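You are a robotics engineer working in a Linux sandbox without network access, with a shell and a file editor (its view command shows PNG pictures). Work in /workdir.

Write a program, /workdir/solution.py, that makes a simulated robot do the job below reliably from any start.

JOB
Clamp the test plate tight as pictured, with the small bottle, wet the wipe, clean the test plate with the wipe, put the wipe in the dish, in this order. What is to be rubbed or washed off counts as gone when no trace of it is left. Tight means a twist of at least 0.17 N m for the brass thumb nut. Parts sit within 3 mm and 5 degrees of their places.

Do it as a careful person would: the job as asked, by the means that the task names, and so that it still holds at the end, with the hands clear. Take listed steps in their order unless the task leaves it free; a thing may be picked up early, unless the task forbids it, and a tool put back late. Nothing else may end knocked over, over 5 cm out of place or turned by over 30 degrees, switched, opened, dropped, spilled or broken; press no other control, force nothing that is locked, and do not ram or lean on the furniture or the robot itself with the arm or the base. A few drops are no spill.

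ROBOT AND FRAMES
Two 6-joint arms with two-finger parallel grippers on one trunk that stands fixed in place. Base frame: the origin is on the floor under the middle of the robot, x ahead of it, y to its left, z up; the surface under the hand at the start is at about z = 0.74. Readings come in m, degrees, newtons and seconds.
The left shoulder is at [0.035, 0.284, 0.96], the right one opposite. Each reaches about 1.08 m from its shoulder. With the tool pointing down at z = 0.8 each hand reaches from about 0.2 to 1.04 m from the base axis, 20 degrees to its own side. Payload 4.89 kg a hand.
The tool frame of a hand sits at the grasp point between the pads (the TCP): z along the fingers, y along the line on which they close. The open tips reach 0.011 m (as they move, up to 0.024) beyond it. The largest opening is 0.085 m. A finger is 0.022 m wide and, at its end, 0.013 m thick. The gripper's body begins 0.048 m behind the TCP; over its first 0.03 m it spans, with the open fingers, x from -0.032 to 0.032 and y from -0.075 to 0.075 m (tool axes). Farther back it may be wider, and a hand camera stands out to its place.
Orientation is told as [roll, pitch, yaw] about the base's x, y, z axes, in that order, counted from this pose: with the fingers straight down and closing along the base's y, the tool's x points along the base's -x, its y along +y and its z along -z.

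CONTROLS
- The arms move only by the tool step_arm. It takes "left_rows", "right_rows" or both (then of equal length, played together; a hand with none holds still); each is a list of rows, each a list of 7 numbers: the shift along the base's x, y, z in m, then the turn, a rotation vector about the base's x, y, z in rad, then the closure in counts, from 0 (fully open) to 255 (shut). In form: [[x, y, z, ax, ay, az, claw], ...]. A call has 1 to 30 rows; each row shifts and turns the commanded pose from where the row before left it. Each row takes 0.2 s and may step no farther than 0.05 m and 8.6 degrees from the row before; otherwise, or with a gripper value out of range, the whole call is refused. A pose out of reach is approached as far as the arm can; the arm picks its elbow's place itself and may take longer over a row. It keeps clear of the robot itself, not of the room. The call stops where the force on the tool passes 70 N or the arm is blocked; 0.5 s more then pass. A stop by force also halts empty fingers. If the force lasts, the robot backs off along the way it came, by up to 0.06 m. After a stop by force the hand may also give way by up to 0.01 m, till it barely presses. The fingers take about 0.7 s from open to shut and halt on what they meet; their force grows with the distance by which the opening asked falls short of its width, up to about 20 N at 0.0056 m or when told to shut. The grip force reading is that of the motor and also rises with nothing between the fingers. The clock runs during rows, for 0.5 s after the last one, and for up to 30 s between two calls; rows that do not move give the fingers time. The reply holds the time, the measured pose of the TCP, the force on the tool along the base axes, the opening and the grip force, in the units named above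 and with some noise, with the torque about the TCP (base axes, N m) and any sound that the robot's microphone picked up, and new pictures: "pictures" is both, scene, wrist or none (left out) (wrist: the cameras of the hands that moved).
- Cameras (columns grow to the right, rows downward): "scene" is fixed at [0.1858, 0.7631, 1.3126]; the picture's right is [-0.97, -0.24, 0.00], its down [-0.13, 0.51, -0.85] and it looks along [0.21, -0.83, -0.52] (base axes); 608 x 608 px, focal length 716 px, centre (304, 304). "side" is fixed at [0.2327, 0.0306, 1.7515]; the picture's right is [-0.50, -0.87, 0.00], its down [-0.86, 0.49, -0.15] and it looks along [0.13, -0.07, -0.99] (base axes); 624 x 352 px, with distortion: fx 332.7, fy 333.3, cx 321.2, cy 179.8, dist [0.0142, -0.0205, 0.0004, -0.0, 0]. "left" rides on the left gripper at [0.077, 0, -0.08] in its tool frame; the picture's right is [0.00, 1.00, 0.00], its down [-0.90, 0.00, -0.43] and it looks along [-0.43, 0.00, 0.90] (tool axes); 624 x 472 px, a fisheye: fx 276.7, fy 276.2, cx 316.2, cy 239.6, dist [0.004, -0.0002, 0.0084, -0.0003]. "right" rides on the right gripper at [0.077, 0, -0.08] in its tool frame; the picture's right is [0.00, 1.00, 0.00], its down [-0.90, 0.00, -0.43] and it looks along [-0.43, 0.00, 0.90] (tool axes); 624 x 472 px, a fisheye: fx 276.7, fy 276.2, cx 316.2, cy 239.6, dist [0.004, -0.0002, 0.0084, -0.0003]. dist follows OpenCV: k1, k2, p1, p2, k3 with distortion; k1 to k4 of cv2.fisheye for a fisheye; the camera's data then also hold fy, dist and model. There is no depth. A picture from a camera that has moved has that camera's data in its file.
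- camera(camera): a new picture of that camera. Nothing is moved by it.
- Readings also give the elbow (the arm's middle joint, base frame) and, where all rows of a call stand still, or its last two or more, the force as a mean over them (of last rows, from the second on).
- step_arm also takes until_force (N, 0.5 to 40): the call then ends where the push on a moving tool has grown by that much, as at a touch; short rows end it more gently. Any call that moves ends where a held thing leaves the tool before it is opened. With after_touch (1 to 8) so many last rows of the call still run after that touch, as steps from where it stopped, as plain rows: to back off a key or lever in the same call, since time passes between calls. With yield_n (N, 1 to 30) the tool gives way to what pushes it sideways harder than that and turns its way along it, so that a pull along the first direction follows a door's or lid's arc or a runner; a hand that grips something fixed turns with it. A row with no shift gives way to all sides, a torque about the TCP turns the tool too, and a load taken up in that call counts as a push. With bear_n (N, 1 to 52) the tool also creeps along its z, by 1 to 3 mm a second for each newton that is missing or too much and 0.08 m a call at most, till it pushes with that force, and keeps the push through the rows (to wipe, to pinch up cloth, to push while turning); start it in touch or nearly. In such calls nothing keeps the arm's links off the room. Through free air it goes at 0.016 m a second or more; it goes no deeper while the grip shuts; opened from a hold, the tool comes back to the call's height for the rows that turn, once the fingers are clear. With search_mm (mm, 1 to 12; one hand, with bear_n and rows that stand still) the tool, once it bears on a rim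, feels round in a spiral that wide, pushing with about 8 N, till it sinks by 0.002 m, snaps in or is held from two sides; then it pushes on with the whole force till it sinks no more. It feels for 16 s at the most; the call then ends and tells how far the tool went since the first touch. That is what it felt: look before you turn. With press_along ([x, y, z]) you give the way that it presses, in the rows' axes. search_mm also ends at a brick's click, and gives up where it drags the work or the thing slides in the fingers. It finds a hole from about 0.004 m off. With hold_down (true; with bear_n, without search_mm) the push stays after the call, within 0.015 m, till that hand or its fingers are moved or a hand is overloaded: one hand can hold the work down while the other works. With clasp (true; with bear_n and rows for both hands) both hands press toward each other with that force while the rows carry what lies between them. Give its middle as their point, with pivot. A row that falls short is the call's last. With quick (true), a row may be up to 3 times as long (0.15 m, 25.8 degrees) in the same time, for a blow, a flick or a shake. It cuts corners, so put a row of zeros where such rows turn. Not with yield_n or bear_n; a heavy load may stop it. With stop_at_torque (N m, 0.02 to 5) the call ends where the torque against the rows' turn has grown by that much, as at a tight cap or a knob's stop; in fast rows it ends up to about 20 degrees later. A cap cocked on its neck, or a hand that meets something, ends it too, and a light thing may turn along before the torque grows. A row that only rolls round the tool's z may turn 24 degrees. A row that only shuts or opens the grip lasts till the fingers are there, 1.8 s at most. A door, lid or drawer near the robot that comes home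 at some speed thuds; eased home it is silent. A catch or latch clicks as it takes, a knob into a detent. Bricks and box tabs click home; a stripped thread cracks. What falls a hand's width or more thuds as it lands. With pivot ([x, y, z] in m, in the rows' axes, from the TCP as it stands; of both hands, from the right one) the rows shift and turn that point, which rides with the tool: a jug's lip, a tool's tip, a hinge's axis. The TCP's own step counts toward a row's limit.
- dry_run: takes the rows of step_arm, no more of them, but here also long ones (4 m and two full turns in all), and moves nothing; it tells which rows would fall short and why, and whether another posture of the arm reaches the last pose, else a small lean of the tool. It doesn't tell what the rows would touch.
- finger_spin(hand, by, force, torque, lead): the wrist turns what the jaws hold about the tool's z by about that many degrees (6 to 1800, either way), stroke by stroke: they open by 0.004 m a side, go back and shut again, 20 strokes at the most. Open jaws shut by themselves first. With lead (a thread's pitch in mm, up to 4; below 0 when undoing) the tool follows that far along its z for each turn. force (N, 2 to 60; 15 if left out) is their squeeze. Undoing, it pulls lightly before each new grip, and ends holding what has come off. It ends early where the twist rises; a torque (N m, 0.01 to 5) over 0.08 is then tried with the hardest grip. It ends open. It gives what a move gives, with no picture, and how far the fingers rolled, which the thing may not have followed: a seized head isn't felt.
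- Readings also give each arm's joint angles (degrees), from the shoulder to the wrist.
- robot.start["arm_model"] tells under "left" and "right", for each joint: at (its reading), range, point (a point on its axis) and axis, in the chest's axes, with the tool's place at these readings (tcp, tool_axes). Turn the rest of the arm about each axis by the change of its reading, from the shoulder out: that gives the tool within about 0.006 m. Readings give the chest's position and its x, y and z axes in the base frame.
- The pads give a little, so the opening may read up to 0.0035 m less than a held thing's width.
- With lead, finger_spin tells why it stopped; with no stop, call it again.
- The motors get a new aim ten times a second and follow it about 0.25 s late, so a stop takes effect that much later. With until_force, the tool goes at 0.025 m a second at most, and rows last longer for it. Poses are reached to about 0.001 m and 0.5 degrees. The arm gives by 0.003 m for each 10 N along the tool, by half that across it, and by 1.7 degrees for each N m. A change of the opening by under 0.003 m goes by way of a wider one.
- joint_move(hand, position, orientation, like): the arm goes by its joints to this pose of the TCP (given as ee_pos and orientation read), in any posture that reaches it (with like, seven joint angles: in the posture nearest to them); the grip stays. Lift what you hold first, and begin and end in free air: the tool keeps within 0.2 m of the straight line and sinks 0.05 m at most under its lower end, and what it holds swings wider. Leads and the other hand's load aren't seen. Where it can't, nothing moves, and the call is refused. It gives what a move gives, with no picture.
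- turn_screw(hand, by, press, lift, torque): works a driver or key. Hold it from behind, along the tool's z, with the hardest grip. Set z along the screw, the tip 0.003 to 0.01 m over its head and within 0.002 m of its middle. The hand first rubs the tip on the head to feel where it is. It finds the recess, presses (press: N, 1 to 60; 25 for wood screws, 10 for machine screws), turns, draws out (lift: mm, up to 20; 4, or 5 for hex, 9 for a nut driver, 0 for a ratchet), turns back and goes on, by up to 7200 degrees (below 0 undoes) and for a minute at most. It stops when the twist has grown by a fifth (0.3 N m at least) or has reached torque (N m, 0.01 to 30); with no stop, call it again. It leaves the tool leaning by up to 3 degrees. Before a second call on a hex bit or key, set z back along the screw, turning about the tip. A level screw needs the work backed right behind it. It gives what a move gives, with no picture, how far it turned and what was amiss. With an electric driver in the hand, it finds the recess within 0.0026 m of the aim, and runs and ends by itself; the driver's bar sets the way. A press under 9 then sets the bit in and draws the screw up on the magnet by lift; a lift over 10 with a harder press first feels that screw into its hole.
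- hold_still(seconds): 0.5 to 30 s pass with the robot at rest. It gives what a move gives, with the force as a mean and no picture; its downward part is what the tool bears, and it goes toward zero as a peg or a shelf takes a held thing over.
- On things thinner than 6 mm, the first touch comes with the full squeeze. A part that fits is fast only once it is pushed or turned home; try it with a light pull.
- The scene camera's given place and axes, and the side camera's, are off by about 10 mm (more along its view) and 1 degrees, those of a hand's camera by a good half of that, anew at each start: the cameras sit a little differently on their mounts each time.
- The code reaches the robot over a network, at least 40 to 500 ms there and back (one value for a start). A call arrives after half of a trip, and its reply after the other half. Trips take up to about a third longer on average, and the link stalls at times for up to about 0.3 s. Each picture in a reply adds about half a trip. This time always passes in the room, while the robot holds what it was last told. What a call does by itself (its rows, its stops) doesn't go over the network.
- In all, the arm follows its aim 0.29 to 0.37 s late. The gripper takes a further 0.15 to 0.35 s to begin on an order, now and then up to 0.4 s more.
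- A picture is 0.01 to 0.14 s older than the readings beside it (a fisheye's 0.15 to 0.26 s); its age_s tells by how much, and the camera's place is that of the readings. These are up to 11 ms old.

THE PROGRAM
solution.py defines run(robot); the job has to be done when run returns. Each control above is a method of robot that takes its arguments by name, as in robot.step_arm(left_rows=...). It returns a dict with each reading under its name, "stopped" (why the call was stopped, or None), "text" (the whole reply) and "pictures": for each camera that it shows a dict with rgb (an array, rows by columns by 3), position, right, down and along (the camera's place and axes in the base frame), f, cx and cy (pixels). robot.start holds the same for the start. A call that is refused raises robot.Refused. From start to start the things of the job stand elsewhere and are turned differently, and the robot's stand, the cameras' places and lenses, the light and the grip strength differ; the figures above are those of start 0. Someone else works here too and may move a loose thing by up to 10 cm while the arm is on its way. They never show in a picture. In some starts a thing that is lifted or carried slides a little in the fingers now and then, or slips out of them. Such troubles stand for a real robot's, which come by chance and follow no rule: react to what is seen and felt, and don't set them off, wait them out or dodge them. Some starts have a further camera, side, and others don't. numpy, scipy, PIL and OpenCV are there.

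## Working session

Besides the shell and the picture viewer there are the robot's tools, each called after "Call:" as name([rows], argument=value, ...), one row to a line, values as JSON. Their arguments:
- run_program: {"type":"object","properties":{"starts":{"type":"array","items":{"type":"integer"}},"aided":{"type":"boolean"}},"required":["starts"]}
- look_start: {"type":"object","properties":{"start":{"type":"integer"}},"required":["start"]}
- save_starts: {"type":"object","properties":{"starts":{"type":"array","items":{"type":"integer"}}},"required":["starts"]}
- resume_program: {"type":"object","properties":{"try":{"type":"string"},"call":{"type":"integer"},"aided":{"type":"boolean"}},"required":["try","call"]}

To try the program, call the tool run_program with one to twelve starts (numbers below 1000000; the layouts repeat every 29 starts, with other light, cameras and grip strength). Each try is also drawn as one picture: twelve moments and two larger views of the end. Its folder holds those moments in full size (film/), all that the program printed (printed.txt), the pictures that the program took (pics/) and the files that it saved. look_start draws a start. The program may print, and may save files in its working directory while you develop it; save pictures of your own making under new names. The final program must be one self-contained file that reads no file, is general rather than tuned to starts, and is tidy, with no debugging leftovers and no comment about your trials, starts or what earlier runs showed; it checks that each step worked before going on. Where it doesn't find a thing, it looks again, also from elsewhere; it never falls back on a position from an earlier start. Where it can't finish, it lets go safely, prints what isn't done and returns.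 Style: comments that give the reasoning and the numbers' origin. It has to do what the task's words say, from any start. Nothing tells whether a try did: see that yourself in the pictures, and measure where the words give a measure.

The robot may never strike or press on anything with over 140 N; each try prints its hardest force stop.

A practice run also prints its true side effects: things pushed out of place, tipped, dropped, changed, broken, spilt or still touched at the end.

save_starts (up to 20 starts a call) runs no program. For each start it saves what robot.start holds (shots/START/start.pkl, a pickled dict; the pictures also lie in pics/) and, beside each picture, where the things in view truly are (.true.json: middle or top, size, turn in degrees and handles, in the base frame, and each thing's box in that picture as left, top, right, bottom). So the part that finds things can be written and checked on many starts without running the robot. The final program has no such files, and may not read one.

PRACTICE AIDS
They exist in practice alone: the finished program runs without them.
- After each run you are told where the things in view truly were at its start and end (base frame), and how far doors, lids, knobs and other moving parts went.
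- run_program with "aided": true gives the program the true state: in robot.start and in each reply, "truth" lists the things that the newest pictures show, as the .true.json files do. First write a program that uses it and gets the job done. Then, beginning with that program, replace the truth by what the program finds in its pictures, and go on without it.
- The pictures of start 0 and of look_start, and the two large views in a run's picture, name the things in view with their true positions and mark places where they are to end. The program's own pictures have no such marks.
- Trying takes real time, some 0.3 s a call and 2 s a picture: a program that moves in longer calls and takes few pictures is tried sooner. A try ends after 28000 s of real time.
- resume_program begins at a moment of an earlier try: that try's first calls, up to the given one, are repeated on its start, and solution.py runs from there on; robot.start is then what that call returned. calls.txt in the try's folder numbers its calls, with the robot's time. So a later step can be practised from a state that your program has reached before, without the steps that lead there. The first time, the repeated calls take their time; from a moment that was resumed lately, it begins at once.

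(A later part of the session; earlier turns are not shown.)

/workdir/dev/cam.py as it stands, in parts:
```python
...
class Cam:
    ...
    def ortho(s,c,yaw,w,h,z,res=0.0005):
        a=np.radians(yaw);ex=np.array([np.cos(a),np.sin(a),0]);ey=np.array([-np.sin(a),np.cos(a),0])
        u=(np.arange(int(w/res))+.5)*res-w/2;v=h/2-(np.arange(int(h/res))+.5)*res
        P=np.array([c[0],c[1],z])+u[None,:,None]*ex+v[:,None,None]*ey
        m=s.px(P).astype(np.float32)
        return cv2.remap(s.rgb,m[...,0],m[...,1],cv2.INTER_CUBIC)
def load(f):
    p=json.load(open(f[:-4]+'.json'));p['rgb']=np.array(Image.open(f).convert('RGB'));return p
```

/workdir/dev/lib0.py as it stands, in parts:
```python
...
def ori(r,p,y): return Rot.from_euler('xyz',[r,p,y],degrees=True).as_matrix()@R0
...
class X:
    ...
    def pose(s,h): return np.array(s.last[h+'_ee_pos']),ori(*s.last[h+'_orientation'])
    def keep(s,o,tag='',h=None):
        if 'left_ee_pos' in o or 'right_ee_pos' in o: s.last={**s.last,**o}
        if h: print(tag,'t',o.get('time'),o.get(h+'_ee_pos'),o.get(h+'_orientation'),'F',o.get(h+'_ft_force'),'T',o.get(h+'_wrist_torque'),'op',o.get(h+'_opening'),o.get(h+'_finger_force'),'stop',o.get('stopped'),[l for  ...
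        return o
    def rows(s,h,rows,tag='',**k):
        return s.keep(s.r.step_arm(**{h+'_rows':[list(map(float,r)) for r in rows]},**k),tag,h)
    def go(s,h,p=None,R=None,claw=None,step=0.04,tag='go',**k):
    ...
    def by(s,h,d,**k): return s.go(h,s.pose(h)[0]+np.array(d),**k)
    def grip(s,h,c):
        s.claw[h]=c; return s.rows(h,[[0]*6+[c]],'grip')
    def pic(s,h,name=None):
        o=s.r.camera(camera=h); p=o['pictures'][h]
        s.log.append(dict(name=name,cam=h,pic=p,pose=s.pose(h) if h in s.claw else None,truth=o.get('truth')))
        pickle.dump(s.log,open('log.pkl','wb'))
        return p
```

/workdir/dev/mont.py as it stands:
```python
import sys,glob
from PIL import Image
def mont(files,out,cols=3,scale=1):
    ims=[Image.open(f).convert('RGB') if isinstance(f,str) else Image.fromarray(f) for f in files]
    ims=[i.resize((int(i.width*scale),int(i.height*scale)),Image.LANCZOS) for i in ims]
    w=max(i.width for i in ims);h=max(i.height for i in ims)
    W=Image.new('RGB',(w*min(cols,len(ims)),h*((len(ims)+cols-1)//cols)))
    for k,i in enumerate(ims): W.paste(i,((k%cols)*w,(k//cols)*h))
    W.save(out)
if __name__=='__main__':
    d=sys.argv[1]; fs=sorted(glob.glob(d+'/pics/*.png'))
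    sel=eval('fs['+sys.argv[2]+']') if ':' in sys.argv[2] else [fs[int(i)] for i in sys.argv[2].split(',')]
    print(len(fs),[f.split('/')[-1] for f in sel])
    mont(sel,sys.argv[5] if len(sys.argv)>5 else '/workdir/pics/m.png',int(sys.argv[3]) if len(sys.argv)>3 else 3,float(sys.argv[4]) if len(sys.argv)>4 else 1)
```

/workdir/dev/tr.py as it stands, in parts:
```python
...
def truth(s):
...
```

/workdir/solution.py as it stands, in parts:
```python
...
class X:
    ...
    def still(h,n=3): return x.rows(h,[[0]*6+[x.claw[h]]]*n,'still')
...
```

View /workdir/pics/m.png

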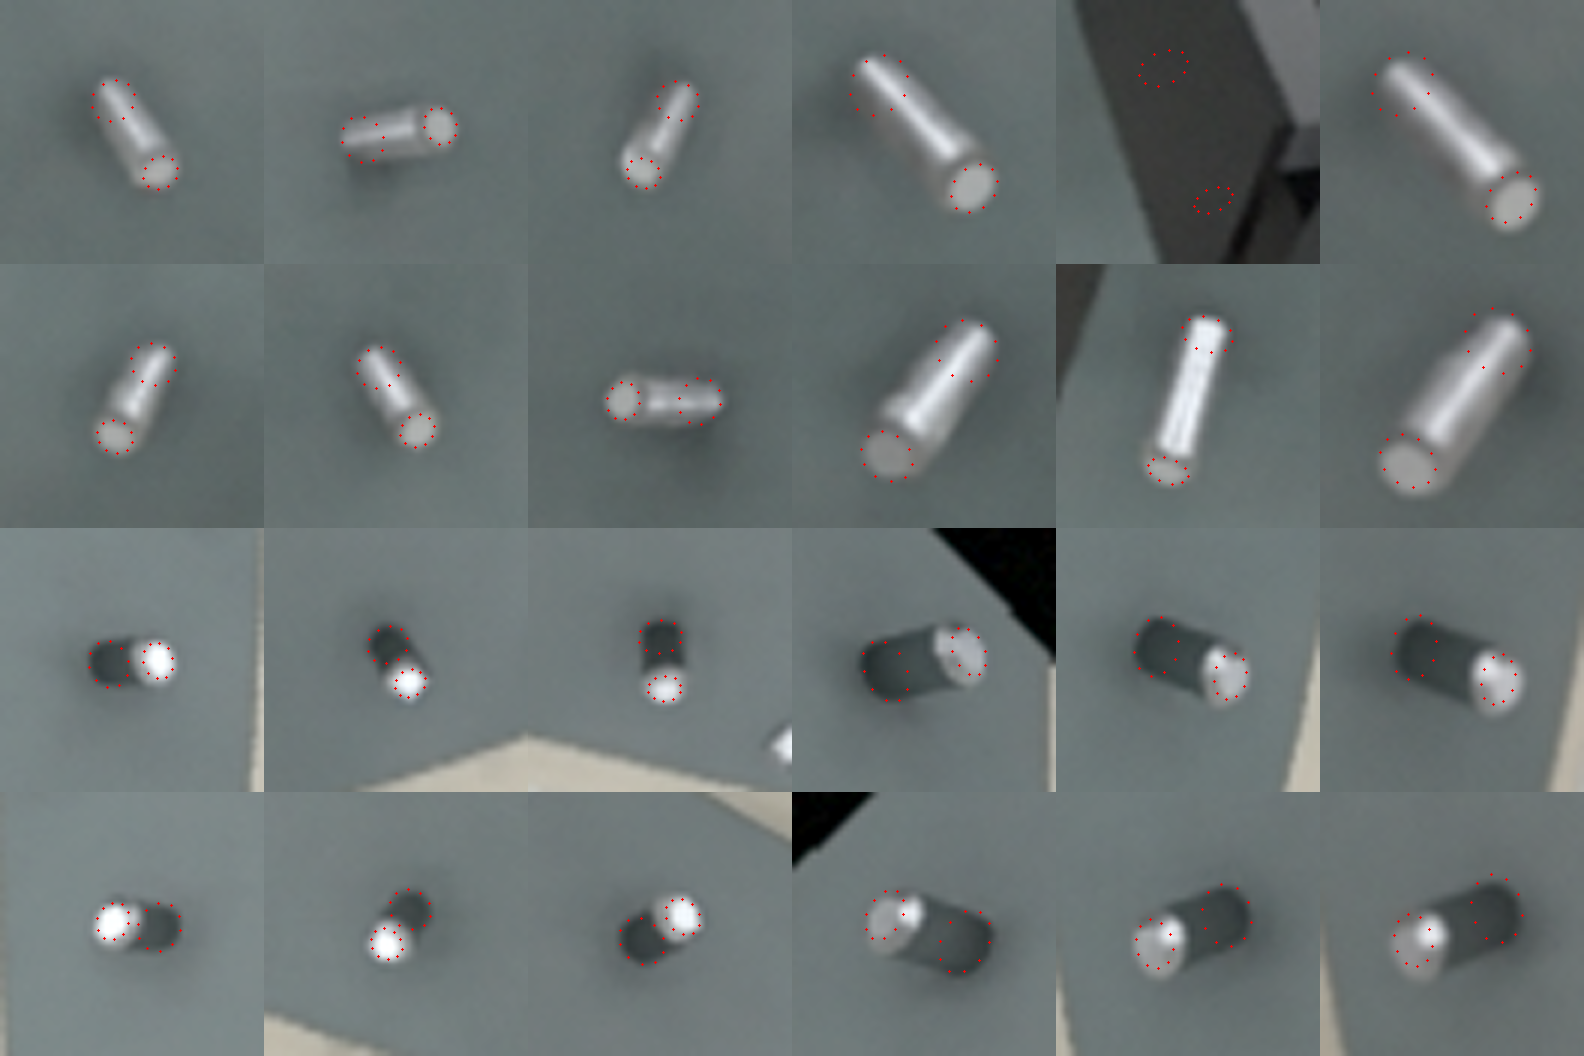

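```bash
cd /workdir; cat >> dev/lib0.py <<'E'
def _still(s,h,n=1): return s.rows(h,[[0]*6+[s.claw[h]]]*n,'still')
X.still=_still
def _fine(s,h,p,R,tol=0.0002,tries=6):
    s.go(h,p,R); s.still(h)
    for i in range(tries):
        p0,Rc=s.pose(h); d=np.array(p)-p0; w=Rot.from_matrix(R@Rc.T).as_rotvec()
        if np.linalg.norm(d[:2])<tol and abs(d[2])<0.0006 and np.linalg.norm(w)<0.003: break
        s.rows(h,[[*d,*w,s.claw[h]],[0]*6+[s.claw[h]],[0]*6+[s.claw[h]]],'fine')
X.fine=_fine
E
python3 - <<'E'
s=open('/workdir/dev/lib0.py').read()
s=s.replace("""'stop',o.get('stopped'),[l for l in o['text'].split('\\n') if not l.startswith(('left_','right_','time','chest','truth'))])""","""'stop',(o.get('stopped') or '')[:200],[l for l in o['text'].split('\\n') if not l.startswith(('left_','right_','time','chest','truth','left joints','right joints','stopped'))])""")
s=s.replace("def keep(s,o,tag='',h=None):","def keep(s,o,tag='',h=None):\n        if tag in('still','go') and not o.get('stopped') and 'sound' not in o['text']: h=None")
open('/workdir/dev/lib0.py','w').write(s)
E
cat > dev/e3.py <<'E'
def run(robot):
    x=X(robot); h='left'
    x.go('right',[0.4,-0.4,1.05])
    x.go(h,[0.346,0.209,0.90],ori(0,0,0));x.still(h);x.pic(h,'plate')
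    x.go(h,[0.42,0.209,0.83],ori(0,10,0));x.still(h);x.pic(h,'plate')
    x.go(h,[0.53,0.255,0.82],ori(0,10,0));x.still(h);x.pic(h,'bar')
    x.go(h,[0.42,0.209,0.83],ori(0,0,91)); x.grip(h,180);x.still(h);x.pic(h,'plate')
    x.fine(h,[0.421,0.210,0.7665],ori(0,0,91));x.pic(h,'plate')
    x.grip(h,255);x.still(h);x.pic(h,'plate')
    x.by(h,[0,0,0.06],step=0.01,tag='lift');x.still(h,3);x.pic(h,'plate'); x.pic('scene')
    x.fine(h,[0.352+0.075,-0.049,0.756+0.021+0.0265+0.004],ori(0,0,90));x.pic(h,'plate'); x.pic('scene')
E
cat dev/lib0.py dev/e3.py > solution.py
```

```text
(no output)
```

Call:
run_program(starts=[3], aided=true)

```text
start 3: the program ran to its end; ended at 45 s after 40 calls; force stops 0; side effects: none; picture: runs/005_start3/film.png
truly, at the start (base frame, m): test plate middle [0.346, 0.209, 0.749], turned -89.0 degrees; head clamp bar middle [0.461, 0.255, 0.746], turned -92.0 degrees; tail clamp bar middle [0.523, 0.138, 0.747], turned -85.0 degrees; brass thumb nut middle [0.391, -0.246, 0.747], turned -42.0 degrees; brass thumb nut middle [0.582, 0.122, 0.747], turned -120.0 degrees; small bottle middle [0.524, -0.283, 0.813], turned -145.0 degrees; wipe middle [0.302, -0.26, 0.743]; waste top [0.559, -0.142, 0.744], turned -110.0 degrees; small bottle flip lid middle [0.542, -0.309, 0.902], turned to 130.0 degrees (shut 0.0, open 140.0); small bottle cap middle [0.524, -0.283, 0.88], turned -145.0 degrees; keeper cap middle [0.402, 0.59, 0.874], turned -90.0 degrees; scrap tray middle [0.402, 0.455, 0.757], turned -90.0 degrees; dish middle [0.559, -0.142, 0.751], turned -110.0 degrees; leaflet middle [0.751, 0.035, 0.873], turned -91.0 degrees; leaflet middle [0.691, 0.695, 0.873], turned -90.0 degrees; gum pipe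 middle [0.402, 0.695, 0.853], turned -90.0 degrees
truly, at the end (base frame, m): test plate middle [0.344, 0.277, 0.749], turned -89.0 degrees; head clamp bar middle [0.461, 0.255, 0.746], turned -92.0 degrees; tail clamp bar middle [0.523, 0.138, 0.747], turned -85.0 degrees; brass thumb nut middle [0.391, -0.246, 0.747], turned -42.0 degrees; brass thumb nut middle [0.582, 0.122, 0.747], turned -120.0 degrees; small bottle middle [0.524, -0.283, 0.813], turned -145.0 degrees; wipe middle [0.302, -0.26, 0.743]; waste top [0.559, -0.142, 0.744], turned -110.0 degrees; dish middle [0.559, -0.142, 0.751], turned -110.0 degrees; small bottle flip lid middle [0.542, -0.309, 0.902], turned to 130.0 degrees (shut 0.0, open 140.0); small bottle cap middle [0.524, -0.283, 0.88], turned -145.0 degrees; leaflet middle [0.751, 0.035, 0.873], turned -91.0 degrees
truly, parts that move: small bottle flip lid turns from 0 (shut) to 140 (open) degrees: 130 at the start, 130 to 130 on the way, 130 at the end
grip t 15.4 [0.4196, 0.2087, 0.8298] [0.0, 0.0, 91.3] F [0.4, -0.3, 0.2] T [0.02, 0.0, -0.02] op 0.0256 0.1 stop  []
fine t 20.1 [0.4206, 0.2106, 0.7657] [0.0, 0.0, 91.3] F [-0.3, 0.3, -0.7] T [0.02, 0.0, -0.02] op 0.0256 0.1 stop  []
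fine t 21.4 [0.4216, 0.2092, 0.767] [0.0, 0.0, 90.8] F [0.0, -0.3, -0.3] T [-0.02, -0.02, -0.02] op 0.0256 0.1 stop  []
fine t 22.8 [0.4206, 0.2097, 0.7658] [0.0, 0.0, 90.8] F [-0.1, 0.5, -0.3] T [0.03, -0.01, -0.01] op 0.0256 0.1 stop  []
fine t 24.1 [0.4215, 0.2102, 0.7669] [0.0, 0.0, 91.3] F [-0.2, 0.0, -0.3] T [0.0, 0.04, -0.01] op 0.0256 0.1 stop  []
fine t 25.5 [0.4215, 0.2102, 0.7669] [0.0, 0.0, 90.8] F [0.4, -0.3, 0.1] T [-0.01, -0.02, 0.0] op 0.0256 0.0 stop  []
fine t 26.8 [0.4201, 0.2103, 0.7659] [0.0, 0.0, 91.3] F [0.2, 0.3, 0.2] T [0.0, 0.04, -0.02] op 0.0256 0.0 stop  []
grip t 28.5 [0.4202, 0.2098, 0.7657] [0.0, 0.0, 91.3] F [-1.0, 0.6, 0.4] T [0.04, -0.02, 0.01] op 0.0009 34.4 stop  []
lift t 32.0 [0.4205, 0.2095, 0.8262] [0.3, 0.0, 91.3] F [-0.5, -0.5, -0.3] T [-0.01, -0.01, 0.0] op 0.0001 34.4 stop stopped in row 7 (left hand): the held thing left the tool; the commanded pose is now the measured one []
fine t 38.1 [0.4267, -0.0492, 0.8071] [0.1, 0.1, 89.9] F [-0.5, 0.1, 0.0] T [-0.02, 0.02, 0.02] op 0.0001 34.3 stop  []
fine t 39.5 [0.4268, -0.0495, 0.8083] [-0.4, -0.3, 89.9] F [0.1, 0.1, 0.0] T [-0.01, 0.03, -0.03] op 0.0001 34.6 stop  []
fine t 40.9 [0.427, -0.0492, 0.8072] [0.1, 0.1, 90.4] F [0.0, 0.2, 0.0] T [0.02, 0.0, 0.0] op 0.0001 34.3 stop  []
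fine t 42.2 [0.427, -0.0487, 0.8072] [0.1, 0.1, 89.9] F [0.2, -0.8, 0.3] T [0.02, 0.0, 0.0] op 0.0001 34.4 stop  []
fine t 43.5 [0.427, -0.0486, 0.8072] [0.1, 0.1, 89.9] F [0.1, -0.1, -0.3] T [-0.01, -0.03, 0.02] op 0.0001 34.4 stop  []
fine t 44.9 [0.427, -0.0498, 0.8082] [0.1, 0.1, 89.9] F [-0.7, -1.0, 1.1] T [0.02, 0.0, 0.05] op 0.0001 34.0 stop  []
```

```bash
cd /workdir; python3 dev/mont.py runs/005_start3 4:12 4 0.75; cd dev; cat > m3.py <<'E'
import pickle,copy
from cam import *
from mont import mont
from scipy.spatial.transform import Rotation as Rot
def fix(c,m):
    d=copy.copy(c); d.C=c.C+c.R@m[:3]; d.R=c.R@Rot.from_rotvec(m[3:6]).as_matrix(); return d
def cams(run):
    L=pickle.load(open(f'../runs/{run}/log.pkl','rb'))
    return [fix(Cam(l['pic']),pickle.load(open(f'/tmp/cal_{l["cam"]}.pkl','rb'))[6:12]) if l['pose'] else Cam(l['pic']) for l in L],L
def grid(im,res,step=.01):
    h,w=im.shape[:2]
    for i in range(-20,21):
        for j in range(-20,21):
            cv2.circle(im,(int(round(w/2+i*step/res-.5)),int(round(h/2+j*step/res-.5))),1 if (i%5 or j%5) else 3,(255,0,0),-1)
    return im
if __name__=='__main__':
    C,L=cams('005_start3')
    mont([grid(C[1].ortho([.346,.209],-89,.22,.18,.7405,.00025),.00025),grid(C[2].ortho([.461,.255],-92,.22,.18,.753,.00025),.00025)],'../pics/m2.png',2)
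E
python3 m3.py
```

```text
14 ['005_left.png', '008_left.png', '011_left.png', '016_left.png', '027_left.png', '030_left.png', '034_left.png', '035_scene.png']
```

View /workdir/pics/m.png

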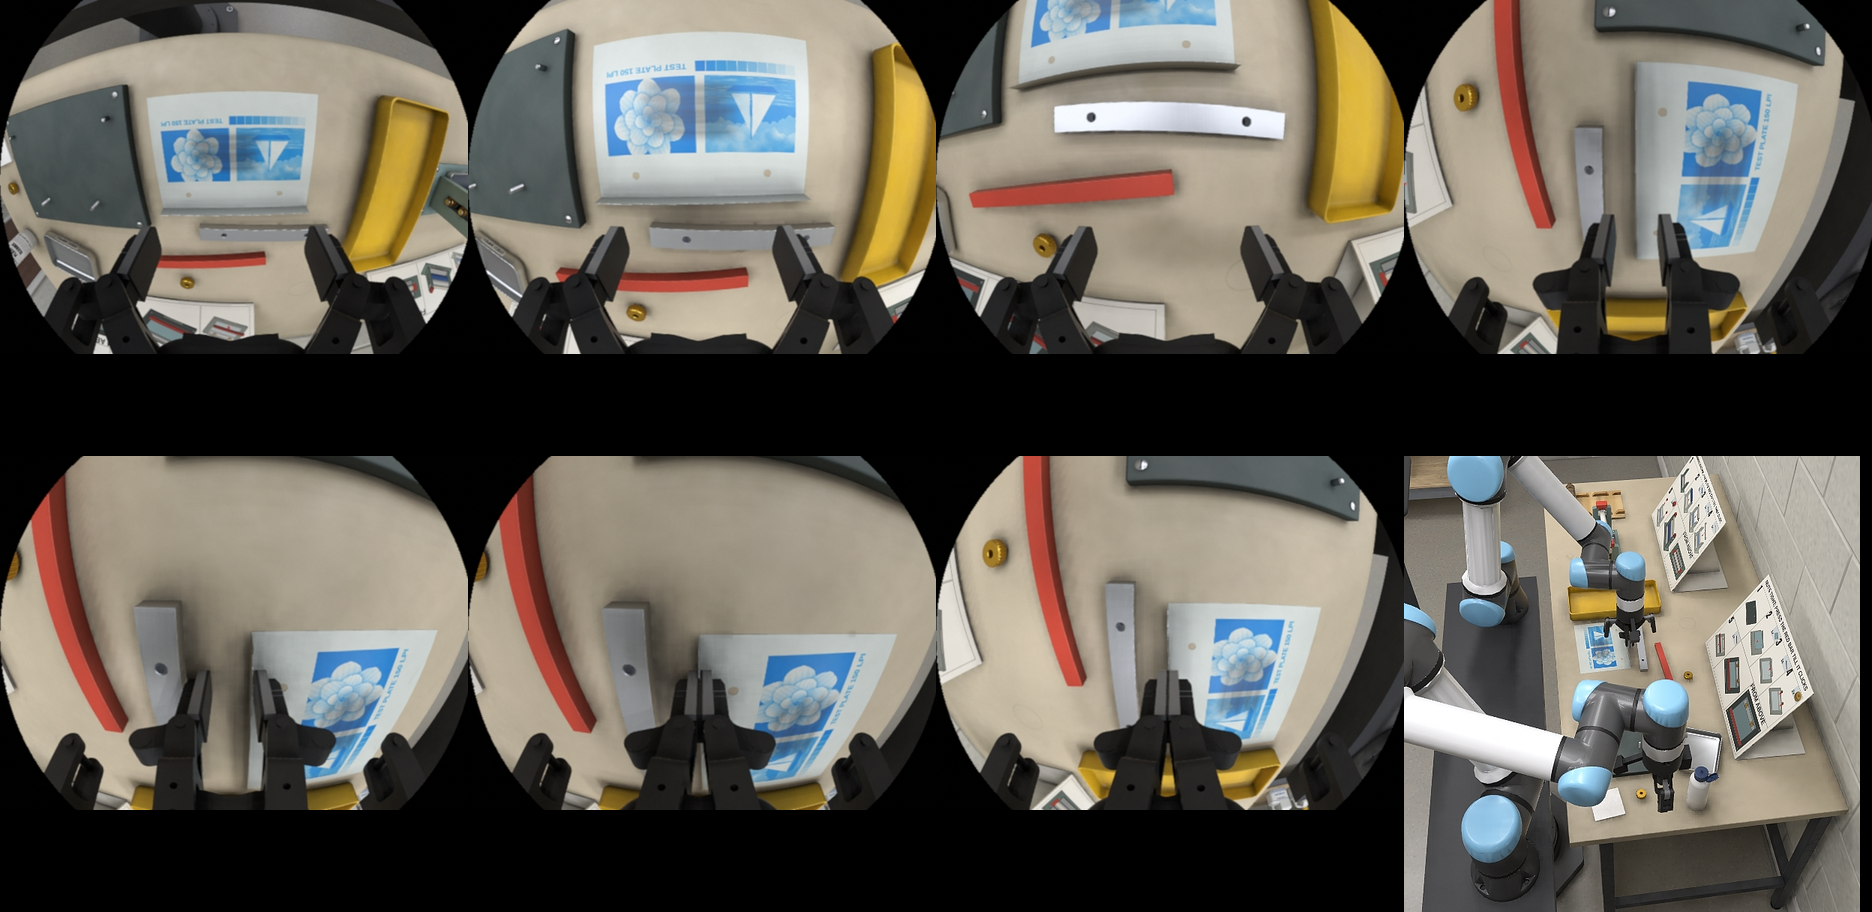

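View /workdir/pics/m2.png

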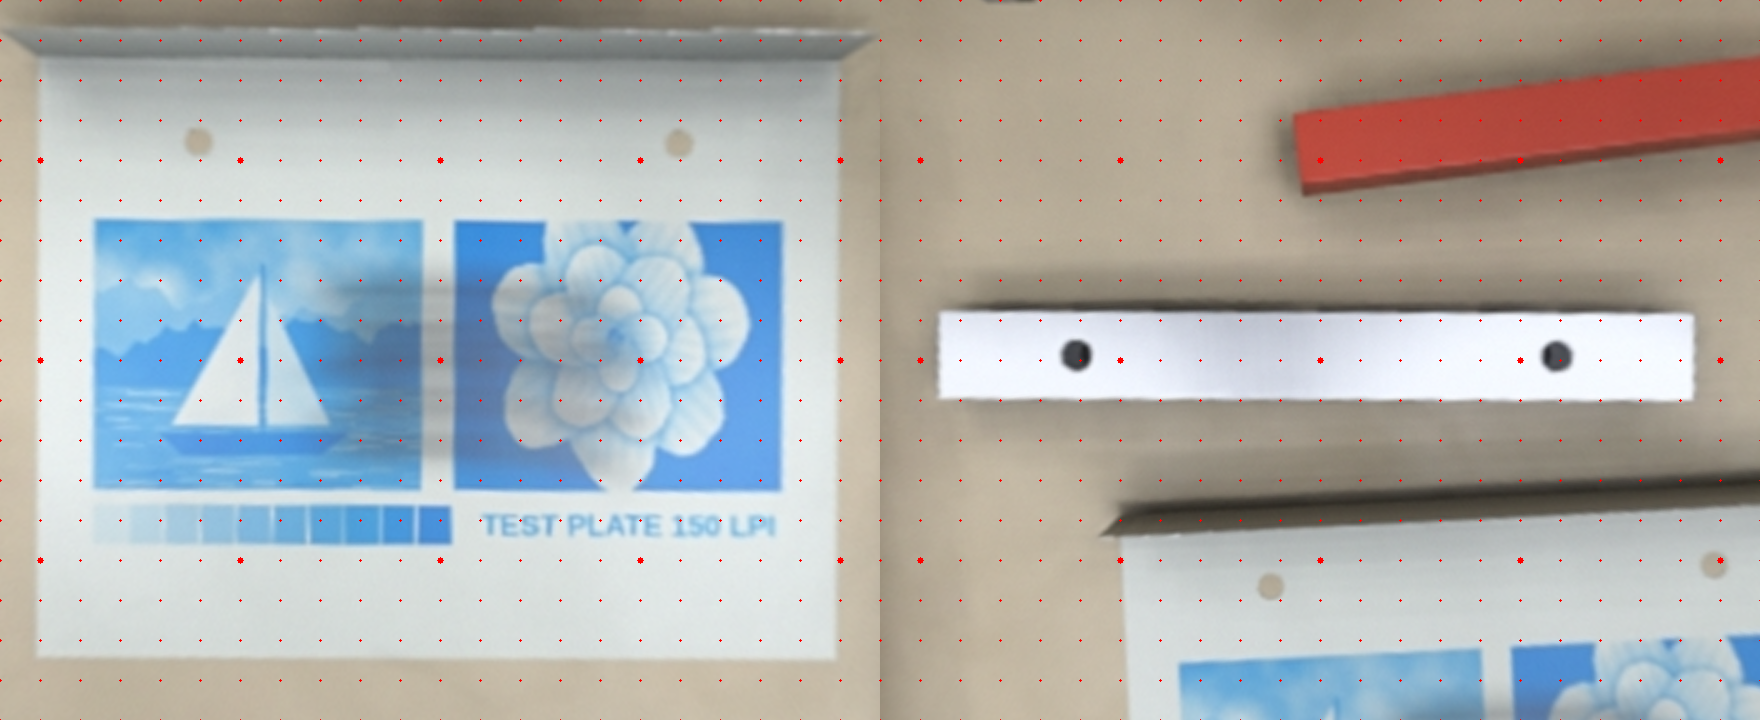

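```bash
cd /workdir; cat >> dev/lib0.py <<'E'
def _truth(s,name,h='left',near=None):
    s.pic(h); t=[t for t in s.log[-1]['truth'] if t['name']==name]
    if near is not None: t.sort(key=lambda t:np.hypot(*(np.array(t['centre'][:2])-near)))
    print('truth',name,t[0]['centre'],t[0].get('yaw'),t[0].get('tilt')); return t[0]
X.truth=_truth
def uv(yaw): a=np.radians(yaw); return np.array([np.cos(a),np.sin(a),0]),np.array([-np.sin(a),np.cos(a),0])
E
cat > dev/e3.py <<'E'
def run(robot):
    x=X(robot); h='left'
    x.go('right',[0.4,-0.4,1.05])
    x.go(h,[0.42,0.209,0.83],ori(0,0,91)); x.grip(h,180);x.still(h)
    for d in ([.0002,0,0,0,0,0],[-.0002,0,0,0,0,0],[0,.0002,0,0,0,0],[0,0,0,0,0,.0015],[0,0,0,0,0,-.0015]):
        for i in range(7):
            o=robot.step_arm(left_rows=[d+[180],[0]*6+[180]]); x.keep(o); print(d,o['left_ee_pos'],o['left_orientation'],o['left_joint angles'])
    for i in range(3):
        t=x.truth('test plate'); u,v=uv(t['yaw']); p=np.array(t['centre'])+v*.075; p[2]=.766
        if np.linalg.norm(x.pose(h)[0]-p)<.002: break
        if i: x.by(h,[0,0,.03])
        x.go(h,p+[0,0,.03],ori(0,0,t['yaw']+180)); x.go(h,p); x.still(h)
    x.grip(h,255);x.still(h);x.pic(h,'plate')
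    x.by(h,[0,0,0.06],step=0.01,tag='lift');x.still(h,3);x.truth('test plate'); x.pic('scene')
    x.go(h,[0.352+0.075,-0.049,0.756+0.021+0.0265+0.02],ori(0,0,90),tag='over');x.still(h);x.truth('test plate'); x.pic('scene')
E
cat dev/lib0.py dev/e3.py > solution.py
```

```text
(no output)
```

Call:
run_program(starts=[3], aided=true)

```text
start 3: the program ran to its end; ended at 61 s after 55 calls; force stops 0; side effects: pc plate is still touched; picture: runs/006_start3/film.png
truly, at the start (base frame, m): test plate middle [0.346, 0.209, 0.749], turned -89.0 degrees; head clamp bar middle [0.461, 0.255, 0.746], turned -92.0 degrees; tail clamp bar middle [0.523, 0.138, 0.747], turned -85.0 degrees; brass thumb nut middle [0.391, -0.246, 0.747], turned -42.0 degrees; brass thumb nut middle [0.582, 0.122, 0.747], turned -120.0 degrees; small bottle middle [0.524, -0.283, 0.813], turned -145.0 degrees; wipe middle [0.302, -0.26, 0.743]; waste top [0.559, -0.142, 0.744], turned -110.0 degrees; small bottle flip lid middle [0.542, -0.309, 0.902], turned to 130.0 degrees (shut 0.0, open 140.0); small bottle cap middle [0.524, -0.283, 0.88], turned -145.0 degrees; keeper cap middle [0.402, 0.59, 0.874], turned -90.0 degrees; scrap tray middle [0.402, 0.455, 0.757], turned -90.0 degrees; dish middle [0.559, -0.142, 0.751], turned -110.0 degrees; leaflet middle [0.751, 0.035, 0.873], turned -91.0 degrees; leaflet middle [0.691, 0.695, 0.873], turned -90.0 degrees; gum pipe middle [0.402, 0.695, 0.853], turned -90.0 degrees
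truly, at the end (base frame, m): test plate middle [0.354, -0.049, 0.806], turned -90.0 degrees; head clamp bar middle [0.461, 0.255, 0.746], turned -92.0 degrees; tail clamp bar middle [0.523, 0.138, 0.747], turned -85.0 degrees; brass thumb nut middle [0.391, -0.246, 0.747], turned -42.0 degrees; brass thumb nut middle [0.582, 0.122, 0.747], turned -120.0 degrees; small bottle middle [0.524, -0.283, 0.813], turned -145.0 degrees; wipe middle [0.302, -0.26, 0.743]; waste top [0.559, -0.142, 0.744], turned -110.0 degrees; dish middle [0.559, -0.142, 0.751], turned -110.0 degrees; small bottle flip lid middle [0.542, -0.309, 0.902], turned to 130.0 degrees (shut 0.0, open 140.0); small bottle cap middle [0.524, -0.283, 0.88], turned -145.0 degrees; leaflet middle [0.751, 0.035, 0.873], turned -91.0 degrees
truly, parts that move: small bottle flip lid turns from 0 (shut) to 140 (open) degrees: 130 at the start, 130 to 130 on the way, 130 at the end
1, -0.1, 90.9] [11.5, 7.5, 0.0, 134.8, 142.1, 90.1, 102.4]
[0, 0.0002, 0, 0, 0, 0] [0.4199, 0.2099, 0.8292] [0.1, -0.1, 90.9] [11.5, 7.5, 0.0, 134.8, 142.1, 90.1, 102.4]
[0, 0.0002, 0, 0, 0, 0] [0.4199, 0.2099, 0.8292] [0.1, -0.1, 90.9] [11.5, 7.5, 0.0, 134.8, 142.1, 90.1, 102.4]
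[0, 0.0002, 0, 0, 0, 0] [0.4199, 0.2099, 0.8292] [0.1, -0.1, 90.9] [11.5, 7.5, 0.0, 134.8, 142.1, 90.1, 102.4]
[0, 0, 0, 0, 0, 0.0015] [0.4199, 0.2099, 0.8292] [0.1, -0.1, 90.9] [11.5, 7.5, 0.0, 134.8, 142.1, 90.1, 102.4]
[0, 0, 0, 0, 0, 0.0015] [0.4199, 0.2099, 0.8292] [0.1, -0.1, 90.9] [11.5, 7.5, 0.0, 134.8, 142.1, 90.1, 102.4]
[0, 0, 0, 0, 0, 0.0015] [0.4199, 0.2099, 0.8292] [0.1, -0.1, 91.4] [11.5, 7.5, 0.0, 134.8, 142.1, 90.1, 103.0]
[0, 0, 0, 0, 0, 0.0015] [0.4199, 0.2099, 0.8292] [0.1, -0.1, 91.4] [11.5, 7.5, 0.0, 134.8, 142.1, 90.1, 102.9]
[0, 0, 0, 0, 0, 0.0015] [0.4199, 0.2099, 0.8292] [0.1, -0.1, 91.4] [11.5, 7.5, 0.0, 134.8, 142.1, 90.1, 102.9]
[0, 0, 0, 0, 0, 0.0015] [0.4199, 0.2099, 0.8292] [0.1, -0.1, 91.4] [11.5, 7.5, 0.0, 134.8, 142.1, 90.1, 102.9]
[0, 0, 0, 0, 0, 0.0015] [0.4199, 0.2099, 0.8292] [0.1, -0.1, 91.4] [11.5, 7.5, 0.0, 134.8, 142.1, 90.1, 102.9]
[0, 0, 0, 0, 0, -0.0015] [0.4199, 0.2099, 0.8292] [0.1, -0.1, 91.4] [11.5, 7.5, 0.0, 134.8, 142.1, 90.1, 102.9]
[0, 0, 0, 0, 0, -0.0015] [0.4199, 0.2099, 0.8292] [0.1, -0.1, 91.4] [11.5, 7.5, 0.0, 134.8, 142.1, 90.1, 102.9]
[0, 0, 0, 0, 0, -0.0015] [0.4199, 0.2099, 0.8292] [0.1, -0.1, 91.4] [11.5, 7.5, 0.0, 134.8, 142.1, 90.1, 102.9]
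[0, 0, 0, 0, 0, -0.0015] [0.4199, 0.2099, 0.8292] [0.1, -0.1, 91.4] [11.5, 7.5, 0.0, 134.8, 142.1, 90.1, 102.9]
[0, 0, 0, 0, 0, -0.0015] [0.4199, 0.2099, 0.8292] [0.1, -0.1, 91.4] [11.5, 7.5, 0.0, 134.8, 142.1, 90.1, 102.9]
[0, 0, 0, 0, 0, -0.0015] [0.4198, 0.2099, 0.8292] [0.1, -0.1, 90.9] [11.5, 7.5, 0.0, 134.8, 142.1, 90.1, 102.4]
[0, 0, 0, 0, 0, -0.0015] [0.4198, 0.2099, 0.8292] [0.1, -0.1, 90.9] [11.5, 7.5, 0.0, 134.8, 142.1, 90.1, 102.4]
truth test plate [0.346, 0.209, 0.749] -89.0 0
truth test plate [0.346, 0.209, 0.749] -89.0 0
grip t 53.0 [0.4205, 0.2095, 0.766] [-0.3, 0.0, 90.9] F [0.5, 0.8, 0.4] T [0.0, 0.05, 0.02] op 0.0008 34.5 stop  []
lift t 56.2 [0.4201, 0.2101, 0.8266] [0.0, 0.0, 90.9] F [-0.1, -0.3, -0.1] T [0.01, 0.01, -0.01] op 0.0008 34.4 stop  []
truth test plate [0.346, 0.209, 0.809] -89.0 0
over t 60.0 [0.4281, -0.0491, 0.8237] [-0.3, 0.0, 89.9] F [0.0, 0.0, -0.5] T [0.0, -0.02, -0.02] op 0.0008 35.2 stop  []
truth test plate [0.354, -0.049, 0.806] -90.0 0
```

```bash
cd /workdir; head -22 runs/006_start3/printed.txt; python3 dev/mont.py runs/006_start3 -5: 3 1
```

```text
grip t 7.1 [0.4199, 0.209, 0.8293] [0.1, -0.1, 90.9] F [0.0, 0.4, -0.6] T [0.01, 0.01, -0.04] op 0.0256 0.0 stop  []
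[0.0002, 0, 0, 0, 0, 0] [0.4199, 0.2091, 0.8293] [0.1, -0.1, 90.9] [11.7, 7.5, 0.0, 134.7, 142.1, 90.1, 102.6]
[0.0002, 0, 0, 0, 0, 0] [0.4209, 0.2089, 0.8292] [0.1, -0.1, 90.9] [11.7, 7.6, 0.0, 134.6, 142.0, 90.1, 102.6]
[0.0002, 0, 0, 0, 0, 0] [0.4209, 0.2089, 0.8292] [0.1, -0.1, 90.9] [11.7, 7.6, 0.0, 134.6, 142.0, 90.1, 102.6]
[0.0002, 0, 0, 0, 0, 0] [0.4209, 0.2089, 0.8292] [0.1, -0.1, 90.9] [11.7, 7.6, 0.0, 134.6, 142.0, 90.1, 102.6]
[0.0002, 0, 0, 0, 0, 0] [0.4209, 0.2089, 0.8292] [0.1, -0.1, 90.9] [11.7, 7.6, 0.0, 134.6, 142.0, 90.1, 102.6]
[0.0002, 0, 0, 0, 0, 0] [0.4209, 0.2089, 0.8292] [0.1, -0.1, 90.9] [11.7, 7.6, 0.0, 134.6, 142.0, 90.1, 102.6]
[0.0002, 0, 0, 0, 0, 0] [0.4209, 0.2089, 0.8292] [0.1, -0.1, 90.9] [11.7, 7.6, 0.0, 134.6, 142.0, 90.1, 102.6]
[-0.0002, 0, 0, 0, 0, 0] [0.4209, 0.2089, 0.8292] [0.1, -0.1, 90.9] [11.7, 7.6, 0.0, 134.6, 142.0, 90.1, 102.6]
[-0.0002, 0, 0, 0, 0, 0] [0.4209, 0.2089, 0.8292] [0.1, -0.1, 90.9] [11.7, 7.6, 0.0, 134.6, 142.0, 90.1, 102.6]
[-0.0002, 0, 0, 0, 0, 0] [0.4209, 0.2089, 0.8292] [0.1, -0.1, 90.9] [11.7, 7.6, 0.0, 134.6, 142.0, 90.1, 102.6]
[-0.0002, 0, 0, 0, 0, 0] [0.4198, 0.2091, 0.8293] [0.1, -0.1, 90.9] [11.7, 7.5, 0.0, 134.7, 142.1, 90.1, 102.6]
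[-0.0002, 0, 0, 0, 0, 0] [0.4199, 0.2091, 0.8293] [0.1, -0.1, 90.9] [11.7, 7.5, 0.0, 134.7, 142.1, 90.1, 102.6]
[-0.0002, 0, 0, 0, 0, 0] [0.4199, 0.2091, 0.8293] [0.1, -0.1, 90.9] [11.7, 7.5, 0.0, 134.7, 142.1, 90.1, 102.6]
[-0.0002, 0, 0, 0, 0, 0] [0.4199, 0.2091, 0.8293] [0.1, -0.1, 90.9] [11.7, 7.5, 0.0, 134.7, 142.1, 90.1, 102.6]
[0, 0.0002, 0, 0, 0, 0] [0.4199, 0.2091, 0.8293] [0.1, -0.1, 90.9] [11.7, 7.5, 0.0, 134.7, 142.1, 90.1, 102.6]
[0, 0.0002, 0, 0, 0, 0] [0.4199, 0.2091, 0.8293] [0.1, -0.1, 90.9] [11.7, 7.5, 0.0, 134.7, 142.1, 90.1, 102.6]
[0, 0.0002, 0, 0, 0, 0] [0.4199, 0.2091, 0.8293] [0.1, -0.1, 90.9] [11.7, 7.5, 0.0, 134.7, 142.1, 90.1, 102.6]
[0, 0.0002, 0, 0, 0, 0] [0.4199, 0.2099, 0.8292] [0.1, -0.1, 90.9] [11.5, 7.5, 0.0, 134.8, 142.1, 90.1, 102.4]
[0, 0.0002, 0, 0, 0, 0] [0.4199, 0.2099, 0.8292] [0.1, -0.1, 90.9] [11.5, 7.5, 0.0, 134.8, 142.1, 90.1, 102.4]
[0, 0.0002, 0, 0, 0, 0] [0.4199, 0.2099, 0.8292] [0.1, -0.1, 90.9] [11.5, 7.5, 0.0, 134.8, 142.1, 90.1, 102.4]
[0, 0.0002, 0, 0, 0, 0] [0.4199, 0.2099, 0.8292] [0.1, -0.1, 90.9] [11.5, 7.5, 0.0, 134.8, 142.1, 90.1, 102.4]
11 ['056_left.png', '060_left.png', '061_scene.png', '064_left.png', '065_scene.png']
```

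View /workdir/pics/m.png

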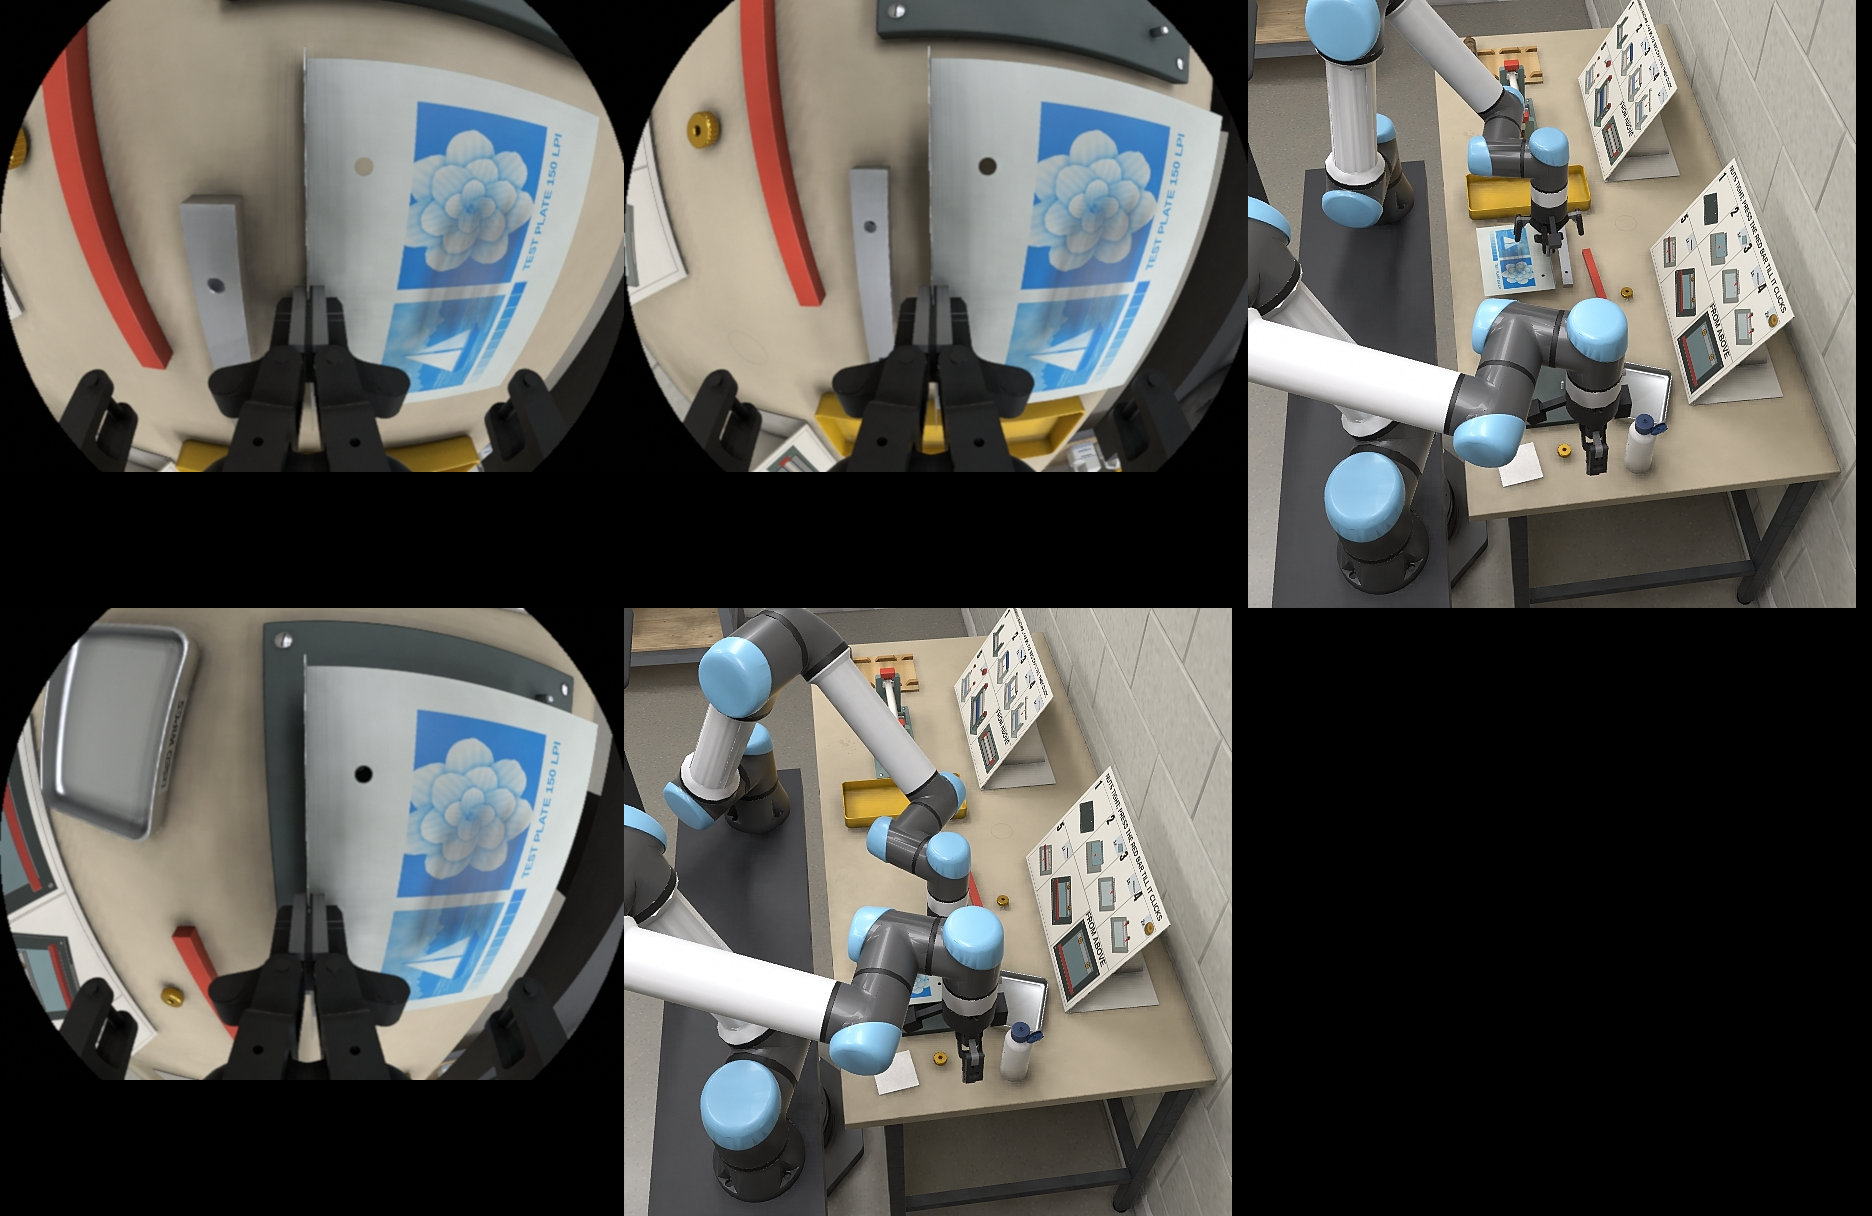

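```bash
cd /workdir; cat > dev/e4.py <<'E'
def run(robot):
    x=X(robot); h='left'
    c,Rc=x.pose(h)
    def mv(rows,tag):
        nonlocal c,Rc
        for r in rows: c=c+np.array(r[:3]); Rc=Rot.from_rotvec(r[3:6]).as_matrix()@Rc
        o=x.keep(robot.step_arm(left_rows=[list(map(float,r))+[0] for r in rows+[[0]*6]*2]))
        p,R=x.pose(h); print(tag,np.round(np.sum(rows,0)[:3]*1e3,1),np.degrees(np.sum(rows,0)[3:]).round(2),'err',((p-c)*1e3).round(1),np.degrees(Rot.from_matrix(R@Rc.T).as_rotvec()).round(1))
    mv([[-.02,-.03,-.02,0,0,0]]*8,'big')
    for i in range(3):
        mv([[0,0,.005,0,0,0],[0,0,-.005,0,0,0]],'updown')
    for i in range(6):
        mv([[.0002,0,.005,0,0,0],[0,0,-.005,0,0,0]],'updown+')
    for i in range(6):
        mv([[.003,.003,.003,0,0,0],[-.003+.0002,-.003,-.003,0,0,0]],'diag+')
    for i in range(5):
        mv([[.003,.003,.003,.03,.03,.03],[-.003,-.003,-.003,-.03,-.03,-.03+.002]],'diagrot+')
    for s in (.0015,.003,.01):
        for sg in(1,1,-1,-1): mv([[sg*s,0,0,0,0,0]],'x')
    for i in range(8): mv([[.0003,0,0,0,0,0]],'x')
    for i in range(8): mv([[-.0003,0,0,0,0,0]],'x')
    for i in range(3): mv([[0,0,-.002,0,0,0]]*3,'down')
E
cat dev/lib0.py dev/e4.py > solution.py
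```

```text
(no output)
```

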